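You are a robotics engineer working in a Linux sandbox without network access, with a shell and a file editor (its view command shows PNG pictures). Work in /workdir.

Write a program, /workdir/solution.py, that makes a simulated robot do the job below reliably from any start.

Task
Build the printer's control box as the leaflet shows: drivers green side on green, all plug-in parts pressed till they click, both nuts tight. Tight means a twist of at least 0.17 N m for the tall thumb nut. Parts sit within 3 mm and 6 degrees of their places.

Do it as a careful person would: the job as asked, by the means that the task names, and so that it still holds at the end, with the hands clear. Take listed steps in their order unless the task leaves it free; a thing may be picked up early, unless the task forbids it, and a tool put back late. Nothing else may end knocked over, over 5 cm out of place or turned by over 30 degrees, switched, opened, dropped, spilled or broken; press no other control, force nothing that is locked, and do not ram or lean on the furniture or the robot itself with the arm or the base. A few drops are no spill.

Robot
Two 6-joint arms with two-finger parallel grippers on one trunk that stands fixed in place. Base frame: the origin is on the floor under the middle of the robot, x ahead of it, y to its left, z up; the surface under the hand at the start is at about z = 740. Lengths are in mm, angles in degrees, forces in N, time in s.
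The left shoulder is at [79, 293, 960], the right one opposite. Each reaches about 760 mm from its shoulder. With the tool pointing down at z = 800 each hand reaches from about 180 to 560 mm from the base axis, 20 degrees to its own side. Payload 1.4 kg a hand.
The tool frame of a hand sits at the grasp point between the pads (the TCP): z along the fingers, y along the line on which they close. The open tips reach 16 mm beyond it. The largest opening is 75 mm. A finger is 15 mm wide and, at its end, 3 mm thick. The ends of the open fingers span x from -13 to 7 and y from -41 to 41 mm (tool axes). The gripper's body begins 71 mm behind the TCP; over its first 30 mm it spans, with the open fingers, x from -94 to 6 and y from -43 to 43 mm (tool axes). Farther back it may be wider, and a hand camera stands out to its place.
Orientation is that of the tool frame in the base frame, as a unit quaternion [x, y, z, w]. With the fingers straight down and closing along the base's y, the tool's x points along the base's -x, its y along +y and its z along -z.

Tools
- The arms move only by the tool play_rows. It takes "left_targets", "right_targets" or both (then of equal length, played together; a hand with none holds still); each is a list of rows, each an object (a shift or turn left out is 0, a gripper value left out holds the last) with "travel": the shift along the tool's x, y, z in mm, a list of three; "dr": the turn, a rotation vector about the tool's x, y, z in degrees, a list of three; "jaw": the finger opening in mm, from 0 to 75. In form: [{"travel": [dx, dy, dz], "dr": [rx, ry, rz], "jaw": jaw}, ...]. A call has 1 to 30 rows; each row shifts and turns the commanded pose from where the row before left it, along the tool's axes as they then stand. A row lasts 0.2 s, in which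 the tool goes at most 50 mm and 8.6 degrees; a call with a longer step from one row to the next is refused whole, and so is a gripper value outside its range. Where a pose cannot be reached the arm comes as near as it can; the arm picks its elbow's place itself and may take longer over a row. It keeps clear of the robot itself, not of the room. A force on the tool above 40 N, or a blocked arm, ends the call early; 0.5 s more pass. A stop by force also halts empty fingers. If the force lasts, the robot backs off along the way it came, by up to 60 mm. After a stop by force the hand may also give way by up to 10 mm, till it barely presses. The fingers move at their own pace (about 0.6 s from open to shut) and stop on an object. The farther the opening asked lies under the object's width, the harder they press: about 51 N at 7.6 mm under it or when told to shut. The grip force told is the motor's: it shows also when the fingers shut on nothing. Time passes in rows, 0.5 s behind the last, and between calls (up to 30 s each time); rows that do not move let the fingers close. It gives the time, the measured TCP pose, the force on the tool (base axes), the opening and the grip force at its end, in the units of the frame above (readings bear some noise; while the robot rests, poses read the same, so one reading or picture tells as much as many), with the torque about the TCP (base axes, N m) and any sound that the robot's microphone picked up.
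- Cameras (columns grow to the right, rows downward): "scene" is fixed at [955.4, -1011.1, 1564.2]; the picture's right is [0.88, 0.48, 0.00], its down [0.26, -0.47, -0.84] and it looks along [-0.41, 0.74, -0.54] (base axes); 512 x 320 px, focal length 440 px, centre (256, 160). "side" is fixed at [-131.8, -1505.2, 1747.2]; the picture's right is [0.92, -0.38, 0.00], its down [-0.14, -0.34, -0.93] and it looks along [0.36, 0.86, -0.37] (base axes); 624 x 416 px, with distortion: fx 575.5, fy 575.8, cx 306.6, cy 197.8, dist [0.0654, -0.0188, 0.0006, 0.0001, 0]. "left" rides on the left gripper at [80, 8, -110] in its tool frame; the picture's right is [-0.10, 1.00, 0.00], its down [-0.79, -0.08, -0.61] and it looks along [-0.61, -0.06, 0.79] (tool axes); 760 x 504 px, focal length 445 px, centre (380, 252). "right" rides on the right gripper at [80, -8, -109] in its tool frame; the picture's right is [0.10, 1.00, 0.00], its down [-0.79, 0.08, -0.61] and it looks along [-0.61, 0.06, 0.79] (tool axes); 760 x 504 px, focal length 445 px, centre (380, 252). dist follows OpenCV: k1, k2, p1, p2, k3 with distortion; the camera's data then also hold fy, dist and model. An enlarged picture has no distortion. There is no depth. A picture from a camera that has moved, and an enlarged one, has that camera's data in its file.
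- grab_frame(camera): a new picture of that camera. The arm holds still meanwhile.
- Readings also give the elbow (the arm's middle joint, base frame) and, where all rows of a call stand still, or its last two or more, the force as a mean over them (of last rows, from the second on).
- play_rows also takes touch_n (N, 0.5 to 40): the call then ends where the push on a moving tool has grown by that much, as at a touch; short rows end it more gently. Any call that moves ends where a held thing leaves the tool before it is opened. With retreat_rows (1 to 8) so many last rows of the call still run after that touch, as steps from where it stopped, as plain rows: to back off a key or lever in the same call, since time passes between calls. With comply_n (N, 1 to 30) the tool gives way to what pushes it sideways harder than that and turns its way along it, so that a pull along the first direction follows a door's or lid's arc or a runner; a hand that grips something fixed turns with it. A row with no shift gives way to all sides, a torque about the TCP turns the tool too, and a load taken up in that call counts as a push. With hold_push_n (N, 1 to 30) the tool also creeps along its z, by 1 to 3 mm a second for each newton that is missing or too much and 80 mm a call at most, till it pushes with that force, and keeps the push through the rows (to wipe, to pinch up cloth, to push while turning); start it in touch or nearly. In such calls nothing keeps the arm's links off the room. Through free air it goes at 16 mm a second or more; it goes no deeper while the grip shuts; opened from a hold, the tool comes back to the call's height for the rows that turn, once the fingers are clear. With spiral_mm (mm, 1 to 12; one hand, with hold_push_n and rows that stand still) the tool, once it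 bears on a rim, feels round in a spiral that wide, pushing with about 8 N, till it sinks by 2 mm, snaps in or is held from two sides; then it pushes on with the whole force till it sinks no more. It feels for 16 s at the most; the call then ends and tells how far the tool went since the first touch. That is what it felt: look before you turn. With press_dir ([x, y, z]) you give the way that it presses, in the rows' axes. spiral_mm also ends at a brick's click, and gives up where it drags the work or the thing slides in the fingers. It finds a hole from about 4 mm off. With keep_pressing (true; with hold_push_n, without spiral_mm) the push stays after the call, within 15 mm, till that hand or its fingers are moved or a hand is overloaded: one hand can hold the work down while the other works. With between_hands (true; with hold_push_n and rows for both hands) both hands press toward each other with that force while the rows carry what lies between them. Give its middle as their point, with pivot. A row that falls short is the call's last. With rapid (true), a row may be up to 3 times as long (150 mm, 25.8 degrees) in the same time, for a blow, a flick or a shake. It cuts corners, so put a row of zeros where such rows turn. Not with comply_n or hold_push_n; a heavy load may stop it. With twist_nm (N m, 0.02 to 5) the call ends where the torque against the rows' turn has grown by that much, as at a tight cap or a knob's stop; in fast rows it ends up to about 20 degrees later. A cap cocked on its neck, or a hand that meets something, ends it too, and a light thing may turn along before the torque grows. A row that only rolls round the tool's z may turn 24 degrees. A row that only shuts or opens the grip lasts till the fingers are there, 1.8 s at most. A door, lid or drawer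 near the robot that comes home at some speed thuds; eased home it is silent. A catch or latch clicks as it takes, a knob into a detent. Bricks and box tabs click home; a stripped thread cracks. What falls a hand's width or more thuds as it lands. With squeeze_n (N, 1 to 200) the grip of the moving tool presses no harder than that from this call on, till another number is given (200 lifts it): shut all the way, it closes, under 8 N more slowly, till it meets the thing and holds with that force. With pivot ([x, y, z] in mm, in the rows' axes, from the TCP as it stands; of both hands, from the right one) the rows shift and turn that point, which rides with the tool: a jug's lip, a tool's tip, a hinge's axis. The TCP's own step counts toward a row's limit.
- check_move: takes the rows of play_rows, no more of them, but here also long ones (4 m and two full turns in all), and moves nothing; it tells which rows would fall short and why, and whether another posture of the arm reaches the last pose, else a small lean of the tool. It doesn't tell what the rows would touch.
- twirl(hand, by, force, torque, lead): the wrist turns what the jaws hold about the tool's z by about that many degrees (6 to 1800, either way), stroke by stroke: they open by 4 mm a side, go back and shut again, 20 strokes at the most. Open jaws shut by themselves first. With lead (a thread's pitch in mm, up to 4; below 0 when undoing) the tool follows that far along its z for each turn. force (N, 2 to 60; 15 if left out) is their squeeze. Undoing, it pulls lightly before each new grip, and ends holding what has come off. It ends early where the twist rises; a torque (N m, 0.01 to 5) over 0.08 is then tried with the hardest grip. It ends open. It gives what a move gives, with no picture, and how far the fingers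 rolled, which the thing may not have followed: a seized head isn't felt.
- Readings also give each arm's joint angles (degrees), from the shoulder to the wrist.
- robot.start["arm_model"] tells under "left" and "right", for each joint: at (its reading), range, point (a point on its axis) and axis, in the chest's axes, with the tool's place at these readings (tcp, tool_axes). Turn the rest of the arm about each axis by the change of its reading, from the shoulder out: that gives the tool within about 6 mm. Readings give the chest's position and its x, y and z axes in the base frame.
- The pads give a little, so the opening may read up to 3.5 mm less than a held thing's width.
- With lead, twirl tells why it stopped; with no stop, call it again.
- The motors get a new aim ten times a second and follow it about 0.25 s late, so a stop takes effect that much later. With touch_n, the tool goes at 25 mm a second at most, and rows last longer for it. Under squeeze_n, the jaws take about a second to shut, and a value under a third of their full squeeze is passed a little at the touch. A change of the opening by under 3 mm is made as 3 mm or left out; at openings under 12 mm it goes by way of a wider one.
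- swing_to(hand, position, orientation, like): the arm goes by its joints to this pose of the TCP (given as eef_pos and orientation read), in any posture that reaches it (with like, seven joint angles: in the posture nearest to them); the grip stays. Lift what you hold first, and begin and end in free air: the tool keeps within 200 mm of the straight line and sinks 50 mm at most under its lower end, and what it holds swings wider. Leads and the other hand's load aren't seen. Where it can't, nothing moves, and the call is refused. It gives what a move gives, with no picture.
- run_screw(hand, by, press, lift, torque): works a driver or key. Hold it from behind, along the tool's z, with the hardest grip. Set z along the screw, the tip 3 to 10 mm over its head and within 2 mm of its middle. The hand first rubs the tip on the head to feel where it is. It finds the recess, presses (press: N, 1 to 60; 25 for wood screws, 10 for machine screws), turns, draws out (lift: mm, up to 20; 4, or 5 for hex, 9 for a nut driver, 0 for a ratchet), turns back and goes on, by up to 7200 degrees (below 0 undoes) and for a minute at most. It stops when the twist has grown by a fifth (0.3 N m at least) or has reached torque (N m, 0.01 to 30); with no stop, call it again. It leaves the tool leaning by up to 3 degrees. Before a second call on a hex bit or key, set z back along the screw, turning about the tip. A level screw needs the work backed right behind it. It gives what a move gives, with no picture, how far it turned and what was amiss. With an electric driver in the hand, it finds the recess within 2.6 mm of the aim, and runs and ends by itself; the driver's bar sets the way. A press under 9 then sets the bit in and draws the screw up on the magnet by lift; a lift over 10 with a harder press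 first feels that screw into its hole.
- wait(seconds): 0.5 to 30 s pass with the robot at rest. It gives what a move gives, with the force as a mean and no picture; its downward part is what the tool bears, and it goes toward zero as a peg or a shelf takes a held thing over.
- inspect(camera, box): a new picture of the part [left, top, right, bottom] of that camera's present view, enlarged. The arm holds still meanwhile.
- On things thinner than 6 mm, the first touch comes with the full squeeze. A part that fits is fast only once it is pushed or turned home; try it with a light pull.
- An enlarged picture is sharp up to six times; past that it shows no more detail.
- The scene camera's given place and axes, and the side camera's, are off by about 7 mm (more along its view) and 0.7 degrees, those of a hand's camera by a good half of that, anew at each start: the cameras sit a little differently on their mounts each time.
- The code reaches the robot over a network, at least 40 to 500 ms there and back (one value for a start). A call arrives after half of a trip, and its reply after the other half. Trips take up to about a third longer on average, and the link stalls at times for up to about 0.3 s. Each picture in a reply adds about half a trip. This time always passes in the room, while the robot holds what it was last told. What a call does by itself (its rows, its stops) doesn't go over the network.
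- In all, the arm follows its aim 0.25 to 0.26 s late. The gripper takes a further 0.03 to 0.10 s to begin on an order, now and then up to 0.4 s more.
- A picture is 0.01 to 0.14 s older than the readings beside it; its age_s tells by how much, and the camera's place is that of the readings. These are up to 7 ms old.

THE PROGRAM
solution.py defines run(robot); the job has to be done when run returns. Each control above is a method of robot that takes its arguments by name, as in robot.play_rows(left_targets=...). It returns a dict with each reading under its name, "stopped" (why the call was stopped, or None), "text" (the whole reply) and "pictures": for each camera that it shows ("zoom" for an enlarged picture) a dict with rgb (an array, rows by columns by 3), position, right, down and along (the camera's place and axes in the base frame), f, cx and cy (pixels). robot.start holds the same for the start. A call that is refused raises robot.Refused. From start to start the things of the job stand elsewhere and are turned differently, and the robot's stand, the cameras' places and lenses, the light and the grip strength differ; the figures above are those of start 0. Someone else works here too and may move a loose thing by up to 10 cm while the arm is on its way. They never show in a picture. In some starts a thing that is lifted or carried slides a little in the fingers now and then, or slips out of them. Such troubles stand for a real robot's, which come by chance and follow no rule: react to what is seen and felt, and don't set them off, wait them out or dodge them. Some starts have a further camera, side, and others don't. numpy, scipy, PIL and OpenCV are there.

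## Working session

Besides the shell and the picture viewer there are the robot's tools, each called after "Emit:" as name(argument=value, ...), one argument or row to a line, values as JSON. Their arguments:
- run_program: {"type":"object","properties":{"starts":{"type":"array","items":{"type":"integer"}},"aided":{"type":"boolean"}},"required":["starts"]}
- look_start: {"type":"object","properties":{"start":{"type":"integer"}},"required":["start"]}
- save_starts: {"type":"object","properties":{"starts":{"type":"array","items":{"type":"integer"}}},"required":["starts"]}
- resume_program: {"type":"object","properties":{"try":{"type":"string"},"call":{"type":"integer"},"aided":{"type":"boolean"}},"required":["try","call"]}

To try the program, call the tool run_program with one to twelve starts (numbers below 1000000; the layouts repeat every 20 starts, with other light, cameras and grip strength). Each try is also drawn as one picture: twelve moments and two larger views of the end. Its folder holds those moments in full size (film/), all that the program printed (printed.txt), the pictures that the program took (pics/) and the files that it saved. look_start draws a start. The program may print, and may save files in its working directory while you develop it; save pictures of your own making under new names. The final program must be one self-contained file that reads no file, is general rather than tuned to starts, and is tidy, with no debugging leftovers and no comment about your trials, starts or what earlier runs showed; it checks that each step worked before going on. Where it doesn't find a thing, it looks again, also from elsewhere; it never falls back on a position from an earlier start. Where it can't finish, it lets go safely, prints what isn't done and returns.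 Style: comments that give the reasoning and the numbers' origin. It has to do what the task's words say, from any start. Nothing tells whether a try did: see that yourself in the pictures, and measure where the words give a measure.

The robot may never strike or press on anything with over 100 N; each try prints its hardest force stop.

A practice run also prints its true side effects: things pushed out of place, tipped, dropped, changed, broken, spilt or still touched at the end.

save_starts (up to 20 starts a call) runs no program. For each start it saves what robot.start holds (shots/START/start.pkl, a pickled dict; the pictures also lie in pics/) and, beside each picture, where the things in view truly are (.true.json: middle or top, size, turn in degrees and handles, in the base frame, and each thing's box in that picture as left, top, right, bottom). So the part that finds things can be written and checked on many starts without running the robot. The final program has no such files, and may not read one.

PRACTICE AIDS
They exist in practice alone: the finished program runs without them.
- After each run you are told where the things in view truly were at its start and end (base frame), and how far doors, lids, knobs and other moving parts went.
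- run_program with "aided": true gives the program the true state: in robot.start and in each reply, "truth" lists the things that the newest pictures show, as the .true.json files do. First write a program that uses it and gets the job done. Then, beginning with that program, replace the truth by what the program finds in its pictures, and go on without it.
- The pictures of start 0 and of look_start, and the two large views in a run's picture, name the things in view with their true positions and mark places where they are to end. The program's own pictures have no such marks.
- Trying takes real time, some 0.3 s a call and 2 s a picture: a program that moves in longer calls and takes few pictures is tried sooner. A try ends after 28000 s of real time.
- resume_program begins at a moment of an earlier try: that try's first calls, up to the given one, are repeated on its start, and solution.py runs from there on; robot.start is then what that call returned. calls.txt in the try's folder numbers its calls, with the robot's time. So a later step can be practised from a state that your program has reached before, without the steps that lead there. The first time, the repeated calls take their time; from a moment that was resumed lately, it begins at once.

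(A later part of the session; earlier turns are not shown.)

Emit:
run_program(
  starts=[300,303,304,305,306,307,308,309,311,312,315,316],
  aided=true,
)

```text
start 300: the program ran to its end; ended at 2176 s after 1146 calls; force stops 0; side effects: none; picture: runs/029_start300/film.png
truly, at the start (base frame, mm): controller case middle [560.0, 50.0, 754.0], turned -90.0 degrees; controller card middle [543.0, -187.0, 760.0], turned -13.0 degrees; fan hood middle [494.0, 377.0, 768.0], turned -105.0 degrees; motor driver middle [449.0, -289.0, 757.0], turned -75.0 degrees; motor driver middle [406.0, -346.0, 757.0], turned -7.0 degrees; motor driver middle [450.0, -317.0, 757.0], turned 61.0 degrees; motor driver middle [572.0, -282.0, 748.0], turned -150.0 degrees; flat fuse middle [363.0, -220.0, 749.0], turned -52.0 degrees; terminal block middle [401.0, -269.0, 757.0], turned -86.0 degrees; tall thumb nut middle [506.0, 180.0, 754.0], turned -73.0 degrees; tall thumb nut middle [353.0, 366.0, 756.0], turned 106.0 degrees; fan hood board middle [439.0, 330.0, 743.0], turned -90.0 degrees; circuit parts board middle [459.0, -234.0, 747.0], turned -86.0 degrees
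truly, at the end (base frame, mm): controller case middle [392.0, 62.0, 754.0], turned -110.0 degrees; controller card middle [396.0, 61.0, 761.0], turned -109.0 degrees; fan hood middle [395.0, 62.0, 776.0], turned -110.0 degrees; motor driver middle [430.0, 93.0, 768.0], turned -109.0 degrees; motor driver middle [421.0, 66.0, 768.0], turned -109.0 degrees; motor driver middle [412.0, 40.0, 768.0], turned -109.0 degrees; motor driver middle [402.0, 14.0, 768.0], turned -109.0 degrees; flat fuse middle [364.0, 32.0, 766.0], turned 71.0 degrees; terminal block middle [387.0, 104.0, 765.0], turned 71.0 degrees; tall thumb nut middle [367.0, -20.0, 781.0], turned -70.0 degrees; tall thumb nut middle [425.0, 142.0, 781.0], turned 26.0 degrees; fan hood board middle [442.0, 330.0, 743.0], turned -90.0 degrees; circuit parts board middle [459.0, -234.0, 747.0], turned -86.0 degrees
The control box is built.
troubles 11 real 4889 cpu 379

start 303: the program ran to its end; ended at 2170 s after 1198 calls; force stops 0; side effects: none; picture: runs/029_start303/film.png
truly, at the start (base frame, mm): controller case middle [504.0, 47.0, 754.0], turned -177.0 degrees; controller card middle [466.0, -130.0, 764.0], turned -107.0 degrees; fan hood middle [411.0, 410.0, 768.0], turned 61.0 degrees; motor driver middle [421.0, -258.0, 757.0], turned -55.0 degrees; motor driver middle [366.0, -318.0, 754.0], turned -41.0 degrees; motor driver middle [392.0, -345.0, 757.0], turned 118.0 degrees; motor driver middle [349.0, -259.0, 748.0], turned -123.0 degrees; flat fuse middle [346.0, -223.0, 743.0], turned 80.0 degrees; terminal block middle [569.0, -249.0, 745.0], turned 94.0 degrees; tall thumb nut middle [344.0, 191.0, 753.0], turned 162.0 degrees; tall thumb nut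 middle [431.0, 224.0, 756.0], turned 116.0 degrees; fan hood board middle [441.0, 321.0, 743.0], turned -90.0 degrees; circuit parts board middle [460.0, -230.0, 747.0], turned -90.0 degrees
truly, at the end (base frame, mm): controller case middle [427.0, 53.0, 754.0], turned -137.0 degrees; controller card middle [430.0, 50.0, 761.0], turned -137.0 degrees; fan hood middle [431.0, 51.0, 776.0], turned 43.0 degrees; motor driver middle [414.0, 5.0, 768.0], turned -137.0 degrees; motor driver middle [435.0, 25.0, 768.0], turned -137.0 degrees; motor driver middle [455.0, 44.0, 768.0], turned -137.0 degrees; motor driver middle [476.0, 63.0, 768.0], turned -137.0 degrees; flat fuse middle [389.0, 39.0, 766.0], turned -137.0 degrees; terminal block middle [443.0, 92.0, 765.0], turned -137.0 degrees; tall thumb nut middle [493.0, 109.0, 781.0], turned -63.0 degrees; tall thumb nut middle [367.0, -8.0, 781.0], turned 121.0 degrees; fan hood board middle [441.0, 322.0, 743.0], turned -90.0 degrees; circuit parts board middle [468.0, -237.0, 747.0], turned -89.0 degrees
The control box is built.
troubles 9 real 5036 cpu 470

start 304: the program ran to its end; ended at 2556 s after 1432 calls; force stops 0; side effects: none; picture: runs/029_start304/film.png
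truly, at the start (base frame, mm): controller case middle [600.0, 153.0, 754.0], turned 88.0 degrees; controller card middle [549.0, -67.0, 759.0], turned -84.0 degrees; fan hood middle [529.0, 503.0, 768.0], turned -101.0 degrees; motor driver middle [448.0, -149.0, 755.0], turned 164.0 degrees; motor driver middle [389.0, -219.0, 757.0], turned -1.0 degrees; motor driver middle [448.0, -230.0, 757.0], turned 6.0 degrees; motor driver middle [343.0, -194.0, 748.0], turned -108.0 degrees; flat fuse middle [380.0, -32.0, 749.0], turned 109.0 degrees; terminal block middle [570.0, -180.0, 745.0], turned 177.0 degrees; tall thumb nut middle [470.0, 311.0, 756.0], turned 70.0 degrees; tall thumb nut middle [422.0, 546.0, 756.0], turned -146.0 degrees; fan hood board middle [485.0, 446.0, 743.0], turned -101.0 degrees; circuit parts board middle [460.0, -130.0, 747.0], turned -90.0 degrees; orange t-shirt middle [661.0, -422.0, 776.0], its own corners (two of the hem, then the upper outer ends) [[665.0, -501.0, 745.0], [657.0, -429.0, 745.0], [759.0, -373.0, 745.0], [584.0, -477.0, 745.0]], the middle of its top edge [683.0, -338.0, 749.0], 21% lying open; laundry bin middle [670.0, -425.0, 782.0], turned 0.0 degrees
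truly, at the end (base frame, mm): controller case middle [403.0, 175.0, 754.0], turned -87.0 degrees; controller card middle [408.0, 175.0, 761.0], turned -87.0 degrees; fan hood middle [408.0, 176.0, 776.0], turned -87.0 degrees; motor driver middle [427.0, 219.0, 768.0], turned -87.0 degrees; motor driver middle [430.0, 163.0, 768.0], turned -87.0 degrees; motor driver middle [432.0, 135.0, 768.0], turned -87.0 degrees; flat fuse middle [390.0, 137.0, 765.0], turned 93.0 degrees; terminal block middle [384.0, 212.0, 765.0], turned 94.0 degrees; tall thumb nut middle [403.0, 261.0, 781.0], turned -100.0 degrees; tall thumb nut middle [412.0, 89.0, 781.0], turned 46.0 degrees; fan hood board middle [483.0, 448.0, 743.0], turned -101.0 degrees; circuit parts board middle [463.0, -132.0, 747.0], turned -90.0 degrees
The control box is built.
troubles 14 real 5039 cpu 430

start 305: the program ran to its end; ended at 2083 s after 1172 calls; force stops 0; side effects: none; picture: runs/029_start305/film.png
truly, at the start (base frame, mm): controller case middle [574.0, 154.0, 754.0], turned -162.0 degrees; controller card middle [611.0, -59.0, 760.0], turned -29.0 degrees; fan hood middle [519.0, 481.0, 768.0], turned -105.0 degrees; motor driver middle [420.0, -262.0, 751.0], turned -148.0 degrees; motor driver middle [449.0, -199.0, 757.0], turned 161.0 degrees; motor driver middle [481.0, -263.0, 757.0], turned -149.0 degrees; motor driver middle [610.0, -204.0, 758.0], turned 104.0 degrees; flat fuse middle [422.0, -8.0, 749.0], turned 120.0 degrees; terminal block middle [489.0, -133.0, 751.0], turned -166.0 degrees; tall thumb nut middle [560.0, 310.0, 756.0], turned 28.0 degrees; tall thumb nut middle [427.0, 286.0, 752.0], turned -7.0 degrees; fan hood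 board middle [499.0, 433.0, 743.0], turned -87.0 degrees; circuit parts board middle [525.0, -128.0, 747.0], turned -87.0 degrees
truly, at the end (base frame, mm): controller case middle [372.0, 154.0, 754.0], turned -108.0 degrees; controller card middle [376.0, 153.0, 761.0], turned -108.0 degrees; fan hood middle [375.0, 152.0, 776.0], turned -108.0 degrees; motor driver middle [401.0, 160.0, 768.0], turned -108.0 degrees; motor driver middle [410.0, 186.0, 768.0], turned -108.0 degrees; motor driver middle [393.0, 133.0, 768.0], turned -108.0 degrees; motor driver middle [384.0, 106.0, 768.0], turned -108.0 degrees; flat fuse middle [346.0, 123.0, 765.0], turned -108.0 degrees; terminal block middle [367.0, 196.0, 765.0], turned 72.0 degrees; tall thumb nut middle [402.0, 235.0, 781.0], turned 23.0 degrees; tall thumb nut middle [349.0, 71.0, 781.0], turned 70.0 degrees; fan hood board middle [501.0, 433.0, 743.0], turned -86.0 degrees
The control box is built.
troubles 4 real 4722 cpu 416

start 306: the program ran to its end; ended at 1970 s after 1173 calls; force stops 0; side effects: none; picture: runs/029_start306/film.png
truly, at the start (base frame, mm): controller case middle [484.0, 93.0, 754.0], turned -6.0 degrees; controller card middle [494.0, -106.0, 760.0], turned -61.0 degrees; fan hood middle [381.0, 476.0, 768.0], turned 73.0 degrees; motor driver middle [330.0, -322.0, 757.0], turned -83.0 degrees; motor driver middle [299.0, -192.0, 750.0], turned 2.0 degrees; motor driver middle [308.0, -271.0, 751.0], turned -162.0 degrees; motor driver middle [338.0, -243.0, 757.0], turned -102.0 degrees; flat fuse middle [335.0, -171.0, 749.0], turned -68.0 degrees; terminal block middle [374.0, -284.0, 751.0], turned -168.0 degrees; tall thumb nut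 middle [355.0, 300.0, 756.0], turned 56.0 degrees; tall thumb nut middle [402.0, 322.0, 756.0], turned 104.0 degrees; fan hood board middle [419.0, 410.0, 743.0], turned -81.0 degrees; circuit parts board middle [409.0, -175.0, 747.0], turned -88.0 degrees
truly, at the end (base frame, mm): controller case middle [398.0, 100.0, 754.0], turned 15.0 degrees; controller card middle [397.0, 104.0, 761.0], turned 15.0 degrees; fan hood middle [396.0, 104.0, 776.0], turned 15.0 degrees; motor driver middle [405.0, 129.0, 768.0], turned 15.0 degrees; motor driver middle [351.0, 114.0, 768.0], turned 16.0 degrees; motor driver middle [378.0, 122.0, 768.0], turned 15.0 degrees; motor driver middle [432.0, 137.0, 768.0], turned 16.0 degrees; flat fuse middle [439.0, 95.0, 765.0], turned 15.0 degrees; terminal block middle [366.0, 73.0, 765.0], turned -165.0 degrees; tall thumb nut middle [314.0, 82.0, 781.0], turned 97.0 degrees; tall thumb nut middle [480.0, 127.0, 781.0], turned 57.0 degrees; fan hood board middle [422.0, 408.0, 743.0], turned -81.0 degrees; circuit parts board middle [409.0, -176.0, 747.0], turned -88.0 degrees; orange t-shirt middle [611.0, -472.0, 776.0], its own corners (two of the hem, then the upper outer ends) [[615.0, -551.0, 745.0], [607.0, -479.0, 745.0], [709.0, -423.0, 745.0], [534.0, -527.0, 745.0]], the middle of its top edge [633.0, -388.0, 749.0], 21% lying open; laundry bin middle [620.0, -475.0, 782.0], turned 0.0 degrees
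The control box is built.
troubles 2 real 4718 cpu 391

start 307: the program ran to its end; ended at 2311 s after 1252 calls; force stops 0; side effects: none; picture: runs/029_start307/film.png
truly, at the start (base frame, mm): controller case middle [442.0, 55.0, 754.0], turned -139.0 degrees; controller card middle [454.0, -135.0, 763.0], turned -15.0 degrees; fan hood middle [430.0, 415.0, 768.0], turned 4.0 degrees; motor driver middle [436.0, -312.0, 757.0], turned -33.0 degrees; motor driver middle [488.0, -270.0, 758.0], turned -87.0 degrees; motor driver middle [450.0, -248.0, 757.0], turned 24.0 degrees; motor driver middle [401.0, -359.0, 757.0], turned -114.0 degrees; flat fuse middle [348.0, -93.0, 743.0], turned 69.0 degrees; terminal block middle [341.0, -357.0, 748.0], turned -140.0 degrees; tall thumb nut middle [316.0, 211.0, 756.0], turned 15.0 degrees; tall thumb nut middle [365.0, 275.0, 756.0], turned 111.0 degrees; fan hood board middle [408.0, 337.0, 743.0], turned -91.0 degrees; circuit parts board middle [454.0, -235.0, 747.0], turned -92.0 degrees
truly, at the end (base frame, mm): controller case middle [374.0, 65.0, 754.0], turned -122.0 degrees; controller card middle [377.0, 63.0, 761.0], turned -122.0 degrees; fan hood middle [377.0, 63.0, 776.0], turned -122.0 degrees; motor driver middle [418.0, 87.0, 768.0], turned -122.0 degrees; motor driver middle [388.0, 39.0, 768.0], turned -122.0 degrees; motor driver middle [403.0, 63.0, 768.0], turned -122.0 degrees; motor driver middle [373.0, 15.0, 768.0], turned -122.0 degrees; flat fuse middle [340.0, 42.0, 766.0], turned -122.0 degrees; terminal block middle [379.0, 107.0, 765.0], turned -122.0 degrees; tall thumb nut middle [423.0, 136.0, 781.0], turned 7.0 degrees; tall thumb nut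 middle [331.0, -10.0, 781.0], turned 128.0 degrees; fan hood board middle [409.0, 337.0, 743.0], turned -91.0 degrees; circuit parts board middle [455.0, -237.0, 747.0], turned -92.0 degrees; orange t-shirt middle [611.0, -522.0, 776.0], its own corners (two of the hem, then the upper outer ends) [[616.0, -601.0, 745.0], [607.0, -529.0, 745.0], [709.0, -472.0, 745.0], [534.0, -577.0, 745.0]], the middle of its top edge [634.0, -438.0, 749.0], 21% lying open; laundry bin middle [620.0, -525.0, 782.0], turned 0.0 degrees
The control box is built.
troubles 10 real 5047 cpu 415

start 308: the program ran to its end; ended at 2097 s after 1125 calls; force stops 0; side effects: none; picture: runs/029_start308/film.png
truly, at the start (base frame, mm): controller case middle [465.0, 158.0, 754.0], turned 36.0 degrees; controller card middle [498.0, -27.0, 760.0], turned -172.0 degrees; fan hood middle [410.0, 529.0, 768.0], turned 123.0 degrees; motor driver middle [284.0, -242.0, 748.0], turned -169.0 degrees; motor driver middle [522.0, -190.0, 750.0], turned -3.0 degrees; motor driver middle [511.0, -255.0, 752.0], turned 27.0 degrees; motor driver middle [459.0, -217.0, 758.0], turned -168.0 degrees; flat fuse middle [340.0, 2.0, 749.0], turned -103.0 degrees; terminal block middle [387.0, -139.0, 751.0], turned -52.0 degrees; tall thumb nut middle [392.0, 300.0, 756.0], turned 139.0 degrees; tall thumb nut middle [363.0, 361.0, 752.0], turned -123.0 degrees; circuit parts board middle [410.0, -130.0, 747.0], turned -90.0 degrees; fan hood board middle [466.0, 430.0, 743.0], turned -92.0 degrees; control box leaflet middle [712.0, 86.0, 873.0], turned -89.0 degrees
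truly, at the end (base frame, mm): controller case middle [375.0, 157.0, 754.0], turned -88.0 degrees; controller card middle [379.0, 157.0, 761.0], turned -87.0 degrees; fan hood middle [379.0, 156.0, 776.0], turned 93.0 degrees; motor driver middle [403.0, 116.0, 768.0], turned -87.0 degrees; terminal block middle [355.0, 194.0, 765.0], turned 93.0 degrees; tall thumb nut middle [375.0, 243.0, 781.0], turned -45.0 degrees; tall thumb nut middle [382.0, 71.0, 781.0], turned 80.0 degrees; fan hood board middle [465.0, 429.0, 743.0], turned -92.0 degrees; orange t-shirt middle [611.0, -422.0, 776.0], its own corners (two of the hem, then the upper outer ends) [[615.0, -501.0, 745.0], [607.0, -429.0, 745.0], [709.0, -373.0, 745.0], [534.0, -477.0, 745.0]], the middle of its top edge [633.0, -338.0, 749.0], 21% lying open; circuit parts board middle [418.0, -132.0, 747.0], turned -89.0 degrees; laundry bin middle [620.0, -425.0, 782.0], turned 0.0 degrees
The control box is built.
troubles 0 real 4904 cpu 499

start 309: the program ran to its end; ended at 2261 s after 1174 calls; force stops 0; side effects: none; picture: runs/029_start309/film.png
truly, at the start (base frame, mm): controller case middle [510.0, 50.0, 754.0], turned -90.0 degrees; controller card middle [507.0, -164.0, 758.0], turned 70.0 degrees; fan hood middle [356.0, 392.0, 768.0], turned 25.0 degrees; motor driver middle [385.0, -301.0, 757.0], turned 100.0 degrees; motor driver middle [424.0, -315.0, 758.0], turned -91.0 degrees; motor driver middle [485.0, -344.0, 758.0], turned 102.0 degrees; motor driver middle [341.0, -362.0, 757.0], turned -53.0 degrees; flat fuse middle [324.0, -72.0, 746.0], turned -130.0 degrees; terminal block middle [338.0, -292.0, 751.0], turned -105.0 degrees; tall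 thumb nut middle [320.0, 235.0, 754.0], turned -162.0 degrees; tall thumb nut middle [471.0, 260.0, 756.0], turned 81.0 degrees; circuit parts board middle [410.0, -230.0, 747.0], turned -90.0 degrees; fan hood board middle [418.0, 350.0, 743.0], turned -86.0 degrees; control box leaflet middle [733.0, 155.0, 873.0], turned -86.0 degrees
truly, at the end (base frame, mm): controller case middle [382.0, 46.0, 754.0], turned -113.0 degrees; controller card middle [386.0, 44.0, 761.0], turned -113.0 degrees; fan hood middle [386.0, 44.0, 776.0], turned -113.0 degrees; tall thumb nut middle [420.0, 123.0, 781.0], turned 127.0 degrees; tall thumb nut middle [352.0, -35.0, 781.0], turned -168.0 degrees; fan hood board middle [412.0, 348.0, 743.0], turned -85.0 degrees; circuit parts board middle [411.0, -230.0, 747.0], turned -90.0 degrees; orange t-shirt middle [611.0, -522.0, 776.0], its own corners (two of the hem, then the upper outer ends) [[615.0, -601.0, 745.0], [607.0, -529.0, 745.0], [709.0, -473.0, 745.0], [534.0, -577.0, 745.0]], the middle of its top edge [633.0, -438.0, 749.0], 21% lying open; laundry bin middle [620.0, -525.0, 782.0], turned 0.0 degrees
The control box is built.
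troubles 10 real 4773 cpu 401

start 311: the program ran to its end; ended at 2238 s after 1198 calls; force stops 0; side effects: none; picture: runs/029_start311/film.png
truly, at the start (base frame, mm): controller case middle [434.0, 34.0, 754.0], turned 4.0 degrees; controller card middle [470.0, -180.0, 757.0], turned 12.0 degrees; fan hood middle [376.0, 378.0, 768.0], turned -23.0 degrees; motor driver middle [292.0, -352.0, 757.0], turned 174.0 degrees; motor driver middle [386.0, -263.0, 758.0], turned 36.0 degrees; motor driver middle [420.0, -317.0, 758.0], turned -131.0 degrees; motor driver middle [284.0, -376.0, 757.0], turned -79.0 degrees; flat fuse middle [305.0, -198.0, 749.0], turned 171.0 degrees; terminal block middle [282.0, -236.0, 751.0], turned -15.0 degrees; tall thumb nut middle [336.0, 213.0, 756.0], turned -90.0 degrees; tall thumb nut middle [377.0, 193.0, 752.0], turned 180.0 degrees; circuit parts board middle [360.0, -230.0, 747.0], turned -90.0 degrees; fan hood board middle [328.0, 339.0, 743.0], turned -95.0 degrees; control box leaflet middle [681.0, 81.0, 873.0], turned -91.0 degrees
truly, at the end (base frame, mm): controller case middle [388.0, 56.0, 754.0], turned 40.0 degrees; controller card middle [385.0, 59.0, 761.0], turned 40.0 degrees; fan hood middle [386.0, 60.0, 776.0], turned -140.0 degrees; motor driver middle [404.0, 103.0, 768.0], turned 39.0 degrees; motor driver middle [382.0, 85.0, 768.0], turned 40.0 degrees; motor driver middle [339.0, 49.0, 768.0], turned 40.0 degrees; motor driver middle [360.0, 67.0, 768.0], turned 40.0 degrees; tall thumb nut middle [320.0, 4.0, 781.0], turned -160.0 degrees; tall thumb nut middle [452.0, 114.0, 781.0], turned 22.0 degrees; fan hood board middle [331.0, 336.0, 743.0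], turned -94.0 degrees; circuit parts board middle [363.0, -232.0, 747.0], turned -90.0 degrees; orange t-shirt middle [561.0, -522.0, 776.0], its own corners (two of the hem, then the upper outer ends) [[566.0, -601.0, 745.0], [557.0, -529.0, 745.0], [659.0, -472.0, 745.0], [484.0, -577.0, 745.0]], the middle of its top edge [584.0, -438.0, 749.0], 21% lying open; laundry bin middle [570.0, -525.0, 782.0], turned 0.0 degrees; folded blue t-shirt middle [407.0, -317.0, 565.0], turned -89.0 degrees
The control box is built.
troubles 4 real 4959 cpu 449

start 312: the program ran to its end; ended at 2414 s after 1222 calls; force stops 0; side effects: none; picture: runs/029_start312/film.png
truly, at the start (base frame, mm): controller case middle [370.0, 44.0, 754.0], turned 140.0 degrees; controller card middle [399.0, -205.0, 759.0], turned 71.0 degrees; fan hood middle [240.0, 396.0, 768.0], turned 54.0 degrees; motor driver middle [259.0, -317.0, 754.0], turned -139.0 degrees; motor driver middle [205.0, -243.0, 750.0], turned -179.0 degrees; motor driver middle [348.0, -340.0, 758.0], turned 90.0 degrees; motor driver middle [293.0, -308.0, 755.0], turned -170.0 degrees; flat fuse middle [268.0, -372.0, 749.0], turned -128.0 degrees; terminal block middle [283.0, -260.0, 751.0], turned 130.0 degrees; tall thumb nut middle [363.0, 177.0, 754.0], turned -108.0 degrees; tall thumb nut middle [375.0, 273.0, 756.0], turned -167.0 degrees; circuit parts board middle [310.0, -230.0, 747.0], turned -90.0 degrees; fan hood board middle [315.0, 333.0, 743.0], turned -93.0 degrees; control box leaflet middle [651.0, 82.0, 873.0], turned -83.0 degrees; folded blue t-shirt middle [356.0, -317.0, 565.0], turned -89.0 degrees
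truly, at the end (base frame, mm): controller case middle [384.0, 45.0, 754.0], turned 132.0 degrees; controller card middle [381.0, 42.0, 761.0], turned 132.0 degrees; fan hood middle [381.0, 42.0, 776.0], turned 132.0 degrees; motor driver middle [355.0, 38.0, 768.0], turned 132.0 degrees; motor driver middle [393.0, -3.0, 768.0], turned 132.0 degrees; flat fuse middle [370.0, 84.0, 765.0], turned 132.0 degrees; tall thumb nut middle [439.0, -21.0, 781.0], turned 84.0 degrees; tall thumb nut middle [323.0, 106.0, 781.0], turned -74.0 degrees; fan hood board middle [317.0, 330.0, 743.0], turned -93.0 degrees; circuit parts board middle [308.0, -229.0, 747.0], turned -90.0 degrees; orange t-shirt middle [511.0, -522.0, 776.0], its own corners (two of the hem, then the upper outer ends) [[515.0, -601.0, 745.0], [507.0, -529.0, 745.0], [609.0, -473.0, 745.0], [434.0, -577.0, 745.0]], the middle of its top edge [533.0, -438.0, 749.0], 21% lying open; laundry bin middle [520.0, -525.0, 782.0], turned 0.0 degrees; folded blue t-shirt middle [356.0, -317.0, 565.0], turned -89.0 degrees
The control box is built.
troubles 9 real 5181 cpu 407

start 315: the program ran to its end; ended at 2384 s after 1279 calls; force stops 0; side effects: none; picture: runs/029_start315/film.png
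truly, at the start (base frame, mm): controller case middle [353.0, 97.0, 754.0], turned -27.0 degrees; controller card middle [410.0, -91.0, 760.0], turned 50.0 degrees; fan hood middle [301.0, 490.0, 768.0], turned -57.0 degrees; motor driver middle [265.0, -177.0, 757.0], turned 171.0 degrees; motor driver middle [436.0, -218.0, 750.0], turned -29.0 degrees; motor driver middle [350.0, -195.0, 757.0], turned 43.0 degrees; motor driver middle [247.0, -298.0, 757.0], turned -163.0 degrees; flat fuse middle [279.0, -150.0, 749.0], turned -21.0 degrees; terminal block middle [229.0, -277.0, 751.0], turned 21.0 degrees; tall thumb nut middle [353.0, 257.0, 756.0], turned -67.0 degrees; tall thumb nut middle [246.0, 331.0, 754.0], turned 98.0 degrees; orange t-shirt middle [511.0, -472.0, 776.0], its own corners (two of the hem, then the upper outer ends) [[516.0, -551.0, 745.0], [507.0, -479.0, 745.0], [609.0, -422.0, 745.0], [434.0, -527.0, 745.0]], the middle of its top edge [534.0, -388.0, 749.0], 21% lying open; laundry bin middle [520.0, -475.0, 782.0], turned 0.0 degrees; fan hood board middle [337.0, 390.0, 743.0], turned -91.0 degrees; circuit parts board middle [315.0, -178.0, 747.0], turned -91.0 degrees; control box leaflet middle [639.0, 169.0, 873.0], turned -100.0 degrees
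truly, at the end (base frame, mm): controller case middle [345.0, 112.0, 754.0], turned -137.0 degrees; controller card middle [348.0, 109.0, 761.0], turned -137.0 degrees; fan hood middle [348.0, 110.0, 776.0], turned -137.0 degrees; motor driver middle [394.0, 122.0, 768.0], turned -137.0 degrees; motor driver middle [332.0, 65.0, 768.0], turned -138.0 degrees; motor driver middle [353.0, 84.0, 768.0], turned -137.0 degrees; motor driver middle [373.0, 103.0, 768.0], turned -137.0 degrees; tall thumb nut middle [411.0, 168.0, 781.0], turned -152.0 degrees; tall thumb nut middle [285.0, 51.0, 781.0], turned -100.0 degrees; fan hood board middle [339.0, 390.0, 743.0], turned -91.0 degrees; orange t-shirt middle [511.0, -472.0, 776.0], its own corners (two of the hem, then the upper outer ends) [[516.0, -551.0, 745.0], [507.0, -479.0, 745.0], [609.0, -422.0, 745.0], [434.0, -527.0, 745.0]], the middle of its top edge [534.0, -388.0, 749.0], 21% lying open; laundry bin middle [520.0, -475.0, 782.0], turned 0.0 degrees; circuit parts board middle [312.0, -175.0, 747.0], turned -91.0 degrees
The control box is built.
troubles 5 real 5060 cpu 456

start 316: the program ran to its end; ended at 2031 s after 1169 calls; force stops 0; side effects: none; picture: runs/029_start316/film.png
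truly, at the start (base frame, mm): controller case middle [485.0, -2.0, 754.0], turned -76.0 degrees; controller card middle [475.0, -204.0, 757.0], turned 109.0 degrees; fan hood middle [270.0, 358.0, 768.0], turned 142.0 degrees; motor driver middle [302.0, -397.0, 757.0], turned -78.0 degrees; motor driver middle [253.0, -298.0, 753.0], turned -14.0 degrees; motor driver middle [300.0, -293.0, 757.0], turned 85.0 degrees; motor driver middle [353.0, -395.0, 757.0], turned -174.0 degrees; flat fuse middle [312.0, -188.0, 749.0], turned -117.0 degrees; terminal block middle [253.0, -380.0, 748.0], turned -162.0 degrees; tall thumb nut middle [424.0, 199.0, 756.0], turned 144.0 degrees; tall thumb nut middle [368.0, 158.0, 753.0], turned -51.0 degrees; fan hood board middle [357.0, 310.0, 743.0], turned -90.0 degrees; circuit parts board middle [360.0, -280.0, 747.0], turned -90.0 degrees
truly, at the end (base frame, mm): controller case middle [401.0, -12.0, 754.0], turned 61.0 degrees; controller card middle [398.0, -10.0, 761.0], turned 62.0 degrees; fan hood middle [397.0, -10.0, 776.0], turned 61.0 degrees; motor driver middle [358.0, -36.0, 768.0], turned 61.0 degrees; motor driver middle [385.0, 13.0, 768.0], turned 61.0 degrees; motor driver middle [372.0, -11.0, 768.0], turned 62.0 degrees; motor driver middle [398.0, 38.0, 768.0], turned 62.0 degrees; flat fuse middle [433.0, 15.0, 765.0], turned 62.0 degrees; terminal block middle [399.0, -53.0, 765.0], turned 61.0 degrees; tall thumb nut middle [439.0, 65.0, 781.0], turned 11.0 degrees; tall thumb nut middle [356.0, -85.0, 781.0], turned -154.0 degrees; fan hood board middle [357.0, 310.0, 743.0], turned -90.0 degrees; circuit parts board middle [362.0, -278.0, 747.0], turned -91.0 degrees; orange t-shirt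 middle [561.0, -572.0, 776.0], its own corners (two of the hem, then the upper outer ends) [[565.0, -651.0, 745.0], [557.0, -579.0, 745.0], [659.0, -523.0, 745.0], [484.0, -627.0, 745.0]], the middle of its top edge [583.0, -488.0, 749.0], 21% lying open; laundry bin middle [570.0, -575.0, 782.0], turned 0.0 degrees
The control box is built.
troubles 1 real 4667 cpu 363
```

```bash
cd /workdir && for r in runs/029_*; do echo "== $r snaps $(grep -c 'heard.*snap' $r/log.txt) other: $(grep -o 'heard: [a-z ,]*' $r/log.txt | sort | uniq -c | tr '\n' ';')"; grep -E "TROUBLE|SKIP|CRASH" $r/log.txt | awk '{$2="";$3="";print}' | cut -c1-70 | tr '\n' ';'; echo; done
```

```text
== runs/029_start300 snaps 6 other:       6 heard: snap;
472   the fuse is turned otherwise than it seemed;476   the fuse is turned otherwise than it seemed;487   something is in the way beside the fuse;493   the fuse is turned otherwise than it seemed;497   the fuse is turned otherwise than it seemed;501   the fuse is turned otherwise than it seemed;505   the fuse is turned otherwise than it seemed;530   the fuse is turned otherwise than it seemed;543   the fuse is turned otherwise than it seemed;904   the thumb nut is turned otherwise than it seemed;916   something is in the way beside the thumb nut;
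== runs/029_start303 snaps 6 other:       6 heard: snap;
328   something is in the way beside the motor driver;334   the motor driver is turned otherwise than it seemed;509   the terminal block is turned otherwise than it seemed;513   the terminal block is turned otherwise than it seemed;516   the terminal block is turned otherwise than it seemed;520   the terminal block is turned otherwise than it seemed;539   the terminal block has slid in the right hand;606   the fuse slipped in the right hand;729   the box is not where it was;
== runs/029_start304 snaps 6 other:       6 heard: snap;      2 heard: thud ;
160   the motor driver is not where it was;346   the motor driver slipped in the left hand;490   something is in the way beside the terminal block;502   something is in the way beside the terminal block;527   the terminal block is turned otherwise than it seemed;616   the fuse is turned otherwise than it seemed;628   the fuse is turned otherwise than it seemed;633   the fuse slipped in the left hand;644   the fuse is turned otherwise than it seemed;701   the fuse does not click;710   the fuse could not be turned in the hands;736   the fuse has slid in the left hand;747   the fuse is turned otherwise than it seemed;782   the fuse could not be turned in the hands;
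== runs/029_start305 snaps 6 other:       6 heard: snap;
119   the card slipped in the right hand;394   the motor driver is not where it was;414   the motor driver slipped in the right hand;609   the fuse is turned otherwise than it seemed;
== runs/029_start306 snaps 6 other:       6 heard: snap;      1 heard: thud ;
492   the right hand was stopped: stopped in row 1 (left hand): the he;585   the fuse is turned otherwise than it seemed;
== runs/029_start307 snaps 6 other:       6 heard: snap;
182   the motor driver is not where it was;538   something is in the way beside the fuse;548   something is in the way beside the fuse;558   something is in the way beside the fuse;597   the left hand missed the fuse;621   the left hand missed the fuse;641   the left hand missed the fuse;696   the fuse has slid in the right hand;706   the fuse is turned otherwise than it seemed;779   the box is not where it was;
== runs/029_start308 snaps 6 other:       6 heard: snap;

== runs/029_start309 snaps 6 other:       6 heard: snap;      4 heard: thud ;
161   the motor driver slipped in the right hand;395   the motor driver slipped in the right hand;538   the fuse is turned otherwise than it seemed;544   the fuse is turned otherwise than it seemed;568   the fuse is turned otherwise than it seemed;576   the left hand was stopped: stopped in row 18 (right hand): the h;596   the fuse slipped in the right hand;605   the fuse is turned otherwise than it seemed;629   the fuse could not be turned in the hands;737   the hood slipped in the left hand;
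== runs/029_start311 snaps 6 other:       6 heard: snap;
131   the card is not where it was;206   the motor driver slipped in the right hand;733   the thumb nut is not where it was;983   the thumb nut is turned otherwise than it seemed;
== runs/029_start312 snaps 6 other:       6 heard: snap;      2 heard: thud ;
458   something is in the way beside the terminal block;554   the fuse could not be turned in the hands;565   the fuse is turned otherwise than it seemed;569   the fuse is turned otherwise than it seemed;587   the fuse slipped in the right hand;637   the fuse is turned otherwise than it seemed;649   the fuse could not be turned in the hands;678   the fuse is turned otherwise than it seemed;814   the thumb nut slipped in the left hand;
== runs/029_start315 snaps 6 other:       6 heard: snap;
256   the motor driver slipped in the left hand;372   the motor driver does not show in the right hand;567   the terminal block slipped in the right hand;619   the terminal block is turned otherwise than it seemed;858   the thumb nut is turned otherwise than it seemed;
== runs/029_start316 snaps 6 other:       6 heard: snap;
462   the left hand missed the terminal block;
```

```bash
cd /workdir && for r in runs/029_*; do echo "== $r"; grep -E " sits " $r/log.txt | awk '{printf "%s %s %s %s; ", $4,$5,$6,$7}' | sed 's/motor driver/d/g;s/terminal block/t/g;s/\[[-0-9.]*//g'; echo; grep -E "stroke True" $r/log.txt | sed -E 's/ +/ /g; s/.*stroke True ([A-Za-z]+) ([0-9]+) .*Tq \[ ?[-0-9.]+ +[-0-9.]+ +([-0-9.]+) ?\] (<[^>]*>)?.*/\1 \2 Tq\3 \4/' | sed -E 's/<[-0-9]+ [-0-9]+ /</' | tr '\n' ';'; echo; done
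```

```text
== runs/029_start300
card 1.0 0.2 ; d 0.3 0.4; d 0.1 0.7; d 0.2 0.3; d 0.1 0.2; t 0.3 1.2; fuse 3.5 8.9 ; hood 1.3 0.2 ; 
True 40 Tq-11. <781 y30 t0>;True 11 Tq-16. <781 y28 t0>;True 30 Tq-7. <781 y-63 t0>;True 3 Tq-6. <781 y-70 t0>;
== runs/029_start303
card 0.8 0.4 ; d 0.2 0.3; d 0.1 0.1; d 0.2 0.5; d 0.1 0.7; t 0.4 0.9; fuse 0.4 1.5 ; hood 0.7 0.0 ; 
True 38 Tq-5. <781 y-60 t0>;True 3 Tq-15. <781 y-61 t0>;True 26 Tq-7. <781 y122 t0>;True 5 Tq-4. <781 y121 t0>;
== runs/029_start304
card 0.5 0.2 ; d 0.2 0.2; d 0.1 0.3; d 0.3 0.5; d 0.1 0.1; t 0.1 1.2; fuse 0.6 1.5 ; hood 0.9 0.1 ; 
True 35 Tq-4. <781 y-103 t0>;True 4 Tq-10. <781 y-105 t0>;True 12 Tq-9. <788 y57 t3>;True 3 Tq-10. <790 y52 t3>;
== runs/029_start305
card 0.5 0.2 ; d 0.1 0.2; d 0.1 0.3; d 0.0 0.4; d 0.1 0.3; t 0.0 0.2; fuse 0.3 0.1 ; hood 1.8 0.2 ; 
False 140 Tq4. <786 y36 t0>;False 139 Tq6. <785 y-103 t0>;False 139 Tq2. <785 y119 t0>;False 140 Tq0. <785 y-22 t0>;False 139 Tq5. <784 y-162 t0>;False 140 Tq6. <784 y59 t0>;False 139 Tq4. <786 y-80 t1>;False 139 Tq1. <783 y141 t0>;False 139 Tq1. <783 y2 t0>;False 139 Tq4. <782 y-137 t0>;False 139 Tq0. <782 y85 t0>;False 140 Tq4. <781 y-55 t0>;False 139 Tq6. <781 y166 t0>;True 82 Tq-8. <781 y85 t0>;True 14 Tq-5. <781 y71 t0>;True 29 Tq-6. <781 y27 t0>;True 6 Tq-11. <781 y22 t0>;
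== runs/029_start306
card 0.7 0.1 ; d 0.6 0.3; d 0.0 0.3; d 0.0 0.2; d 0.0 0.3; t 0.4 0.8; fuse 0.4 2.7 ; hood 0.9 0.1 ; 
True 27 Tq-6. <781 y100 t0>;True 6 Tq-10. <781 y99 t0>;True 29 Tq-7. <781 y61 t0>;True 5 Tq-13. <781 y57 t0>;
== runs/029_start307
card 0.9 0.3 ; d 0.3 0.4; d 0.1 0.2; d 0.0 0.4; d 1.2 0.3; t 0.2 0.6; fuse 1.1 2.3 ; hood 0.3 0.2 ; 
True 38 Tq-3. <781 y129 t0>;True 3 Tq-21. <781 y128 t0>;True 31 Tq-8. <781 y13 t0>;True 7 Tq-4. <781 y7 t0>;
== runs/029_start308
card 0.6 0.2 ; d 0.3 0.2; d 1.0 0.2; d 0.7 0.6; d 0.7 0.3; t 0.2 0.5; fuse 0.1 1.1 ; hood 1.0 0.3 ; 
True 29 Tq-5. <781 y91 t0>;True 8 Tq-7. <781 y84 t0>;True 32 Tq-7. <781 y-41 t0>;True 4 Tq-12. <781 y-45 t0>;
== runs/029_start309
card 0.6 0.1 ; d 0.0 0.2; d 0.1 0.3; d 0.0 0.3; d 1.1 0.4; t 0.1 0.3; fuse 0.3 1.5 ; hood 3.5 0.6 ; 
True 35 Tq1. <781 y-169 t0>;True 3 Tq-11. <781 y-170 t0>;True 23 Tq-8. <782 y124 t0>;True 3 Tq-9. <781 y121 t0>;
== runs/029_start311
card 0.7 0.1 ; d 0.6 0.6; d 0.7 0.6; d 0.2 0.5; d 1.3 1.2; t 0.3 0.8; fuse 1.0 1.5 ; hood 1.1 0.2 ; 
True 27 Tq-2. <781 y38 t0>;True 9 Tq-13. <781 y28 t0>;True 33 Tq-1. <783 y-157 t1>;True 4 Tq-8. <783 y-161 t1>;
== runs/029_start312
card 0.5 0.3 ; d 0.2 0.7; d 0.5 0.6; d 0.8 0.9; d 0.6 0.7; t 0.4 1.8; fuse 0.1 1.6 ; hood 1.3 0.1 ; 
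False 140 Tq5. <783 y-144 t0>;False 140 Tq3. <783 y76 t0>;False 139 Tq5. <782 y-63 t0>;False 139 Tq3. <782 y158 t0>;False 139 Tq3. <782 y17 t0>;False 140 Tq5. <782 y-122 t0>;False 139 Tq11. <781 y100 t0>;True 13 Tq-7. <781 y87 t0>;True 5 Tq-9. <781 y83 t0>;True 31 Tq-5. <781 y-64 t0>;True 6 Tq-6. <781 y-74 t0>;
== runs/029_start315
card 0.8 0.4 ; d 0.9 0.5; d 0.0 0.3; d 0.1 0.3; d 0.8 0.6; t 0.4 0.9; fuse 0.2 0.5 ; hood 1.5 0.2 ; 
True 28 Tq-7. <781 y-146 t0>;True 4 Tq-7. <781 y-148 t0>;True 28 Tq-8. <781 y-94 t0>;True 7 Tq-9. <781 y-100 t0>;
== runs/029_start316
card 0.5 0.1 ; d 0.6 0.4; d 0.5 0.5; d 1.0 0.4; d 0.4 0.2; t 0.4 0.3; fuse 0.3 1.3 ; hood 1.2 0.3 ; 
True 33 Tq-19. <781 y-150 t0>;True 5 Tq-8. <781 y-153 t0>;True 33 Tq-6. <783 y13 t1>;True 6 Tq-6. <783 y10 t1>;
```

```bash
cd /workdir && cat lo.sh; W=200 ./lo.sh 029_start303 718 745 | cut -c1-190; echo; W=200 ./lo.sh 029_start307 768 792 | cut -c1-190
```

```text
#!/bin/bash
# lo.sh run [from [to]] [-m]: the log without (or with -m: with) the motion lines
f=$(ls -d /workdir/runs/$1)/log.txt; a=${2:-0}; b=${3:-99999}
awk -v a=$a -v b=$b -v m=$4 '$1>=a && $1<=b && (m=="-m" || $3!=".")' $f | sed 's/array//g; s/np.float64//g; s/  */ /g; s/\[ /[/g; s/ \]/]/g' | cut -c1-${W:-190}
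 723 1221 holding w40 pad[0. -0.3 40.3] a+0 finish 0.0 onward inf
 723 1221 == checkpoint 723 holding hood
 726 1229 watch right [-202.4 -225.2 298.1]
 727 1229 measure r card BAD q0.37 a0.27 n485 moved(tool) [1.3 0.2 2.9] [-0.2 0.2 0.] vs truth [1.8 -0.1 0.9] yaw -132/-132 tilt 1/0 
 728 1234 watch right [-201. -224. 299.1]
 729 1234 measure r card BAD q0.37 a0.27 n496 moved(tool) [2. 0.1 2.5] [-0. 0.4 0.1] vs truth [1.1 -0.5 0.9] yaw -132/-132 tilt 1/0 
 729 1234 TROUBLE the box is not where it was
 741 1258 identify r card OK [419.9 32.8 766.] q0.62 a0.92 n520 low 14 vs truth [5.6 -1.8 2.8] yaw -132/-132 tilt 1/0
 741 1258 holding w40 pad[-0. 0.2 47.5] a+3 finish 0.2 onward inf
 741 1258 == checkpoint 741 holding hood
 743 1270 watch right [-200.7 -224. 300.6]
 744 1270 measure r card BAD q0.31 a0.28 n389 moved(tool) [3.5 1.6 1.7] [-0.1 0.5 -0.1] vs truth [2.2 -0.8 0.6] yaw -132/-132 tilt 1/0 
 745 1276 watch right [-64.1 -284.7 306.2]

 773 1335 holding w40 pad[0. -0.5 39.9] a+0 finish 0.0 onward inf
 773 1335 == checkpoint 773 holding hood
 776 1346 watch right [-201.6 -229.7 299.8]
 777 1346 measure r card BAD q0.35 a0.28 n402 moved(tool) [-0.8 0.7 -2.6] [-0.1 -0.4 -0.1] vs truth [1.8 -0.7 1.9] yaw -124/-124 tilt 1/0 
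 778 1351 watch right [-201.7 -228.8 298.8]
 779 1351 measure r card BAD q0.33 a0.28 n400 moved(tool) [-2. 0.3 -2.7] [-0.2 -0.5 -0.] vs truth [3. -0.7 2.3] yaw -125/-124 tilt 1/0 
 779 1351 TROUBLE the box is not where it was
 787 1367 identify r card OK [364.7 26.1 766.] q0.33 a0.58 n348 low 11 vs truth [1.6 1.4 -1.2] yaw -124/-124 tilt 0/0
 792 1377 identify r card OK [362.6 39.4 766.] q0.41 a0.55 n425 low 14 vs truth [2.9 0.5 2.2] yaw -125/-124 tilt 0/0
 792 1377 holding w40 pad[0. -0.5 39.9] a+0 finish 0.0 onward inf
 792 1377 == checkpoint 792 holding hood
```

```bash
cd /workdir && grep -E "stroke|tighten" runs/029_start304/log.txt | tail -17 | sed -E 's/ +/ /g' | cut -c1-200
```

```text
1319 2325 stroke False False 99 w 22.9 at [-0.1 -3.9 50.7] F [-1.6 -1.8 -0.1] Tq [-2. -5. 0.] <424 90 785 y-65 t0> <407 174 755 y-81 t0>
1327 2341 stroke False False 100 w 22.3 at [-0. -4.7 51.4] F [ 0.6 -0.3 2.6] Tq [7. 7. 5.] <425 89 784 y-164 t0> <408 173 755 y-81 t0>
1335 2356 stroke False False 99 w 22.6 at [-0.1 -5.5 51.6] F [-1.2 -2.4 -1. ] Tq [0. 5. 1.] <425 89 785 y97 t0> <408 173 755 y-81 t0>
1342 2371 stroke False False 99 w 22.9 at [ 0.2 -4. 49.4] F [-0.3 -0.6 0. ] Tq [-1. -6. 1.] <426 89 785 y-2 t0> <408 173 755 y-81 t0>
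1349 2386 stroke False False 99 w 22.6 at [-0.6 -5.4 51.6] F [-1.5 -1.9 -0.1] Tq [-7. -4. 0.] <426 89 785 y-102 t1> <408 173 755 y-81 t1>
1356 2400 stroke False False 99 w 22.6 at [-0.4 -5.4 49.5] F [-1.3 -2.4 -1.4] Tq [-2. -7. 3.] <427 89 786 y162 t1> <409 172 756 y-81 t1>
1362 2414 stroke False False 99 w 22.9 at [ 0. -6.2 50.5] F [-1.5 -0.9 -2. ] Tq [-16. 1. 2.] <426 89 789 y63 t2> <409 172 757 y-81 t2>
1370 2430 stroke False False 99 w 22.9 at [-1. -6.4 53.9] F [-1.9 -3.1 -0.1] Tq [ 6. -4. 5.] <427 90 791 y-37 t3> <409 173 758 y-81 t3>
1376 2443 stroke False False 99 w 22.6 at [-0.1 -7.3 50.8] F [-1.2 -2.1 -0.2] Tq [-18. -1. -7.] <427 90 791 y-136 t3> <409 172 758 y-81 t3>
1382 2457 stroke False False 99 w 22.9 at [-0.2 -7.3 50.5] F [-0.2 -0.3 -0.5] Tq [-8. 0. 1.] <427 90 791 y126 t3> <409 172 758 y-81 t3>
1388 2471 stroke False False 100 w 22.9 at [-0.4 -7.9 50.2] F [-0.3 -2. -0.6] Tq [-14. 3. -4.] <427 90 791 y27 t4> <409 172 759 y-81 t4>
1394 2485 stroke False False 99 w 22.6 at [-0.3 -7.9 51.1] F [-0.1 0.4 -1.3] Tq [-16. 6. 0.] <427 90 791 y-74 t3> <409 172 758 y-81 t3>
1400 2498 stroke False False 99 w 22.6 at [-0.3 -7.8 50.1] F [-1.7 -1.6 0. ] Tq [-7. -2. 0.] <427 90 791 y-172 t4> <409 172 759 y-81 t4>
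1407 2513 stroke False False 99 w 22.9 at [-0. -7. 49.] F [0.7 0.3 1.9] Tq [6. 5. 0.] <426 90 790 y89 t3> <409 172 758 y-81 t3>
1413 2524 stroke False True 20 w 22.9 at [ 7. -3.6 49. ] F [-1.1 -1.2 0. ] Tq [ 1. 2. -5.] <426 90 790 y69 t4> <409 172 758 y-81 t4>
1419 2532 stroke True True 12 w 22.3 at [ 7.1 -2.7 50.8] F [-0.9 -0.4 0.1] Tq [-3. -5. -9.] <427 89 788 y57 t3> <409 172 758 y-81 t3>
1425 2540 stroke True True 3 w 21.8 at [ 7.7 -2.1 52.3] F [-1.9 -0.5 0.3] Tq [-14. 4. -10.] <427 90 790 y52 t3> <410 173 758 y-81 t3>
```

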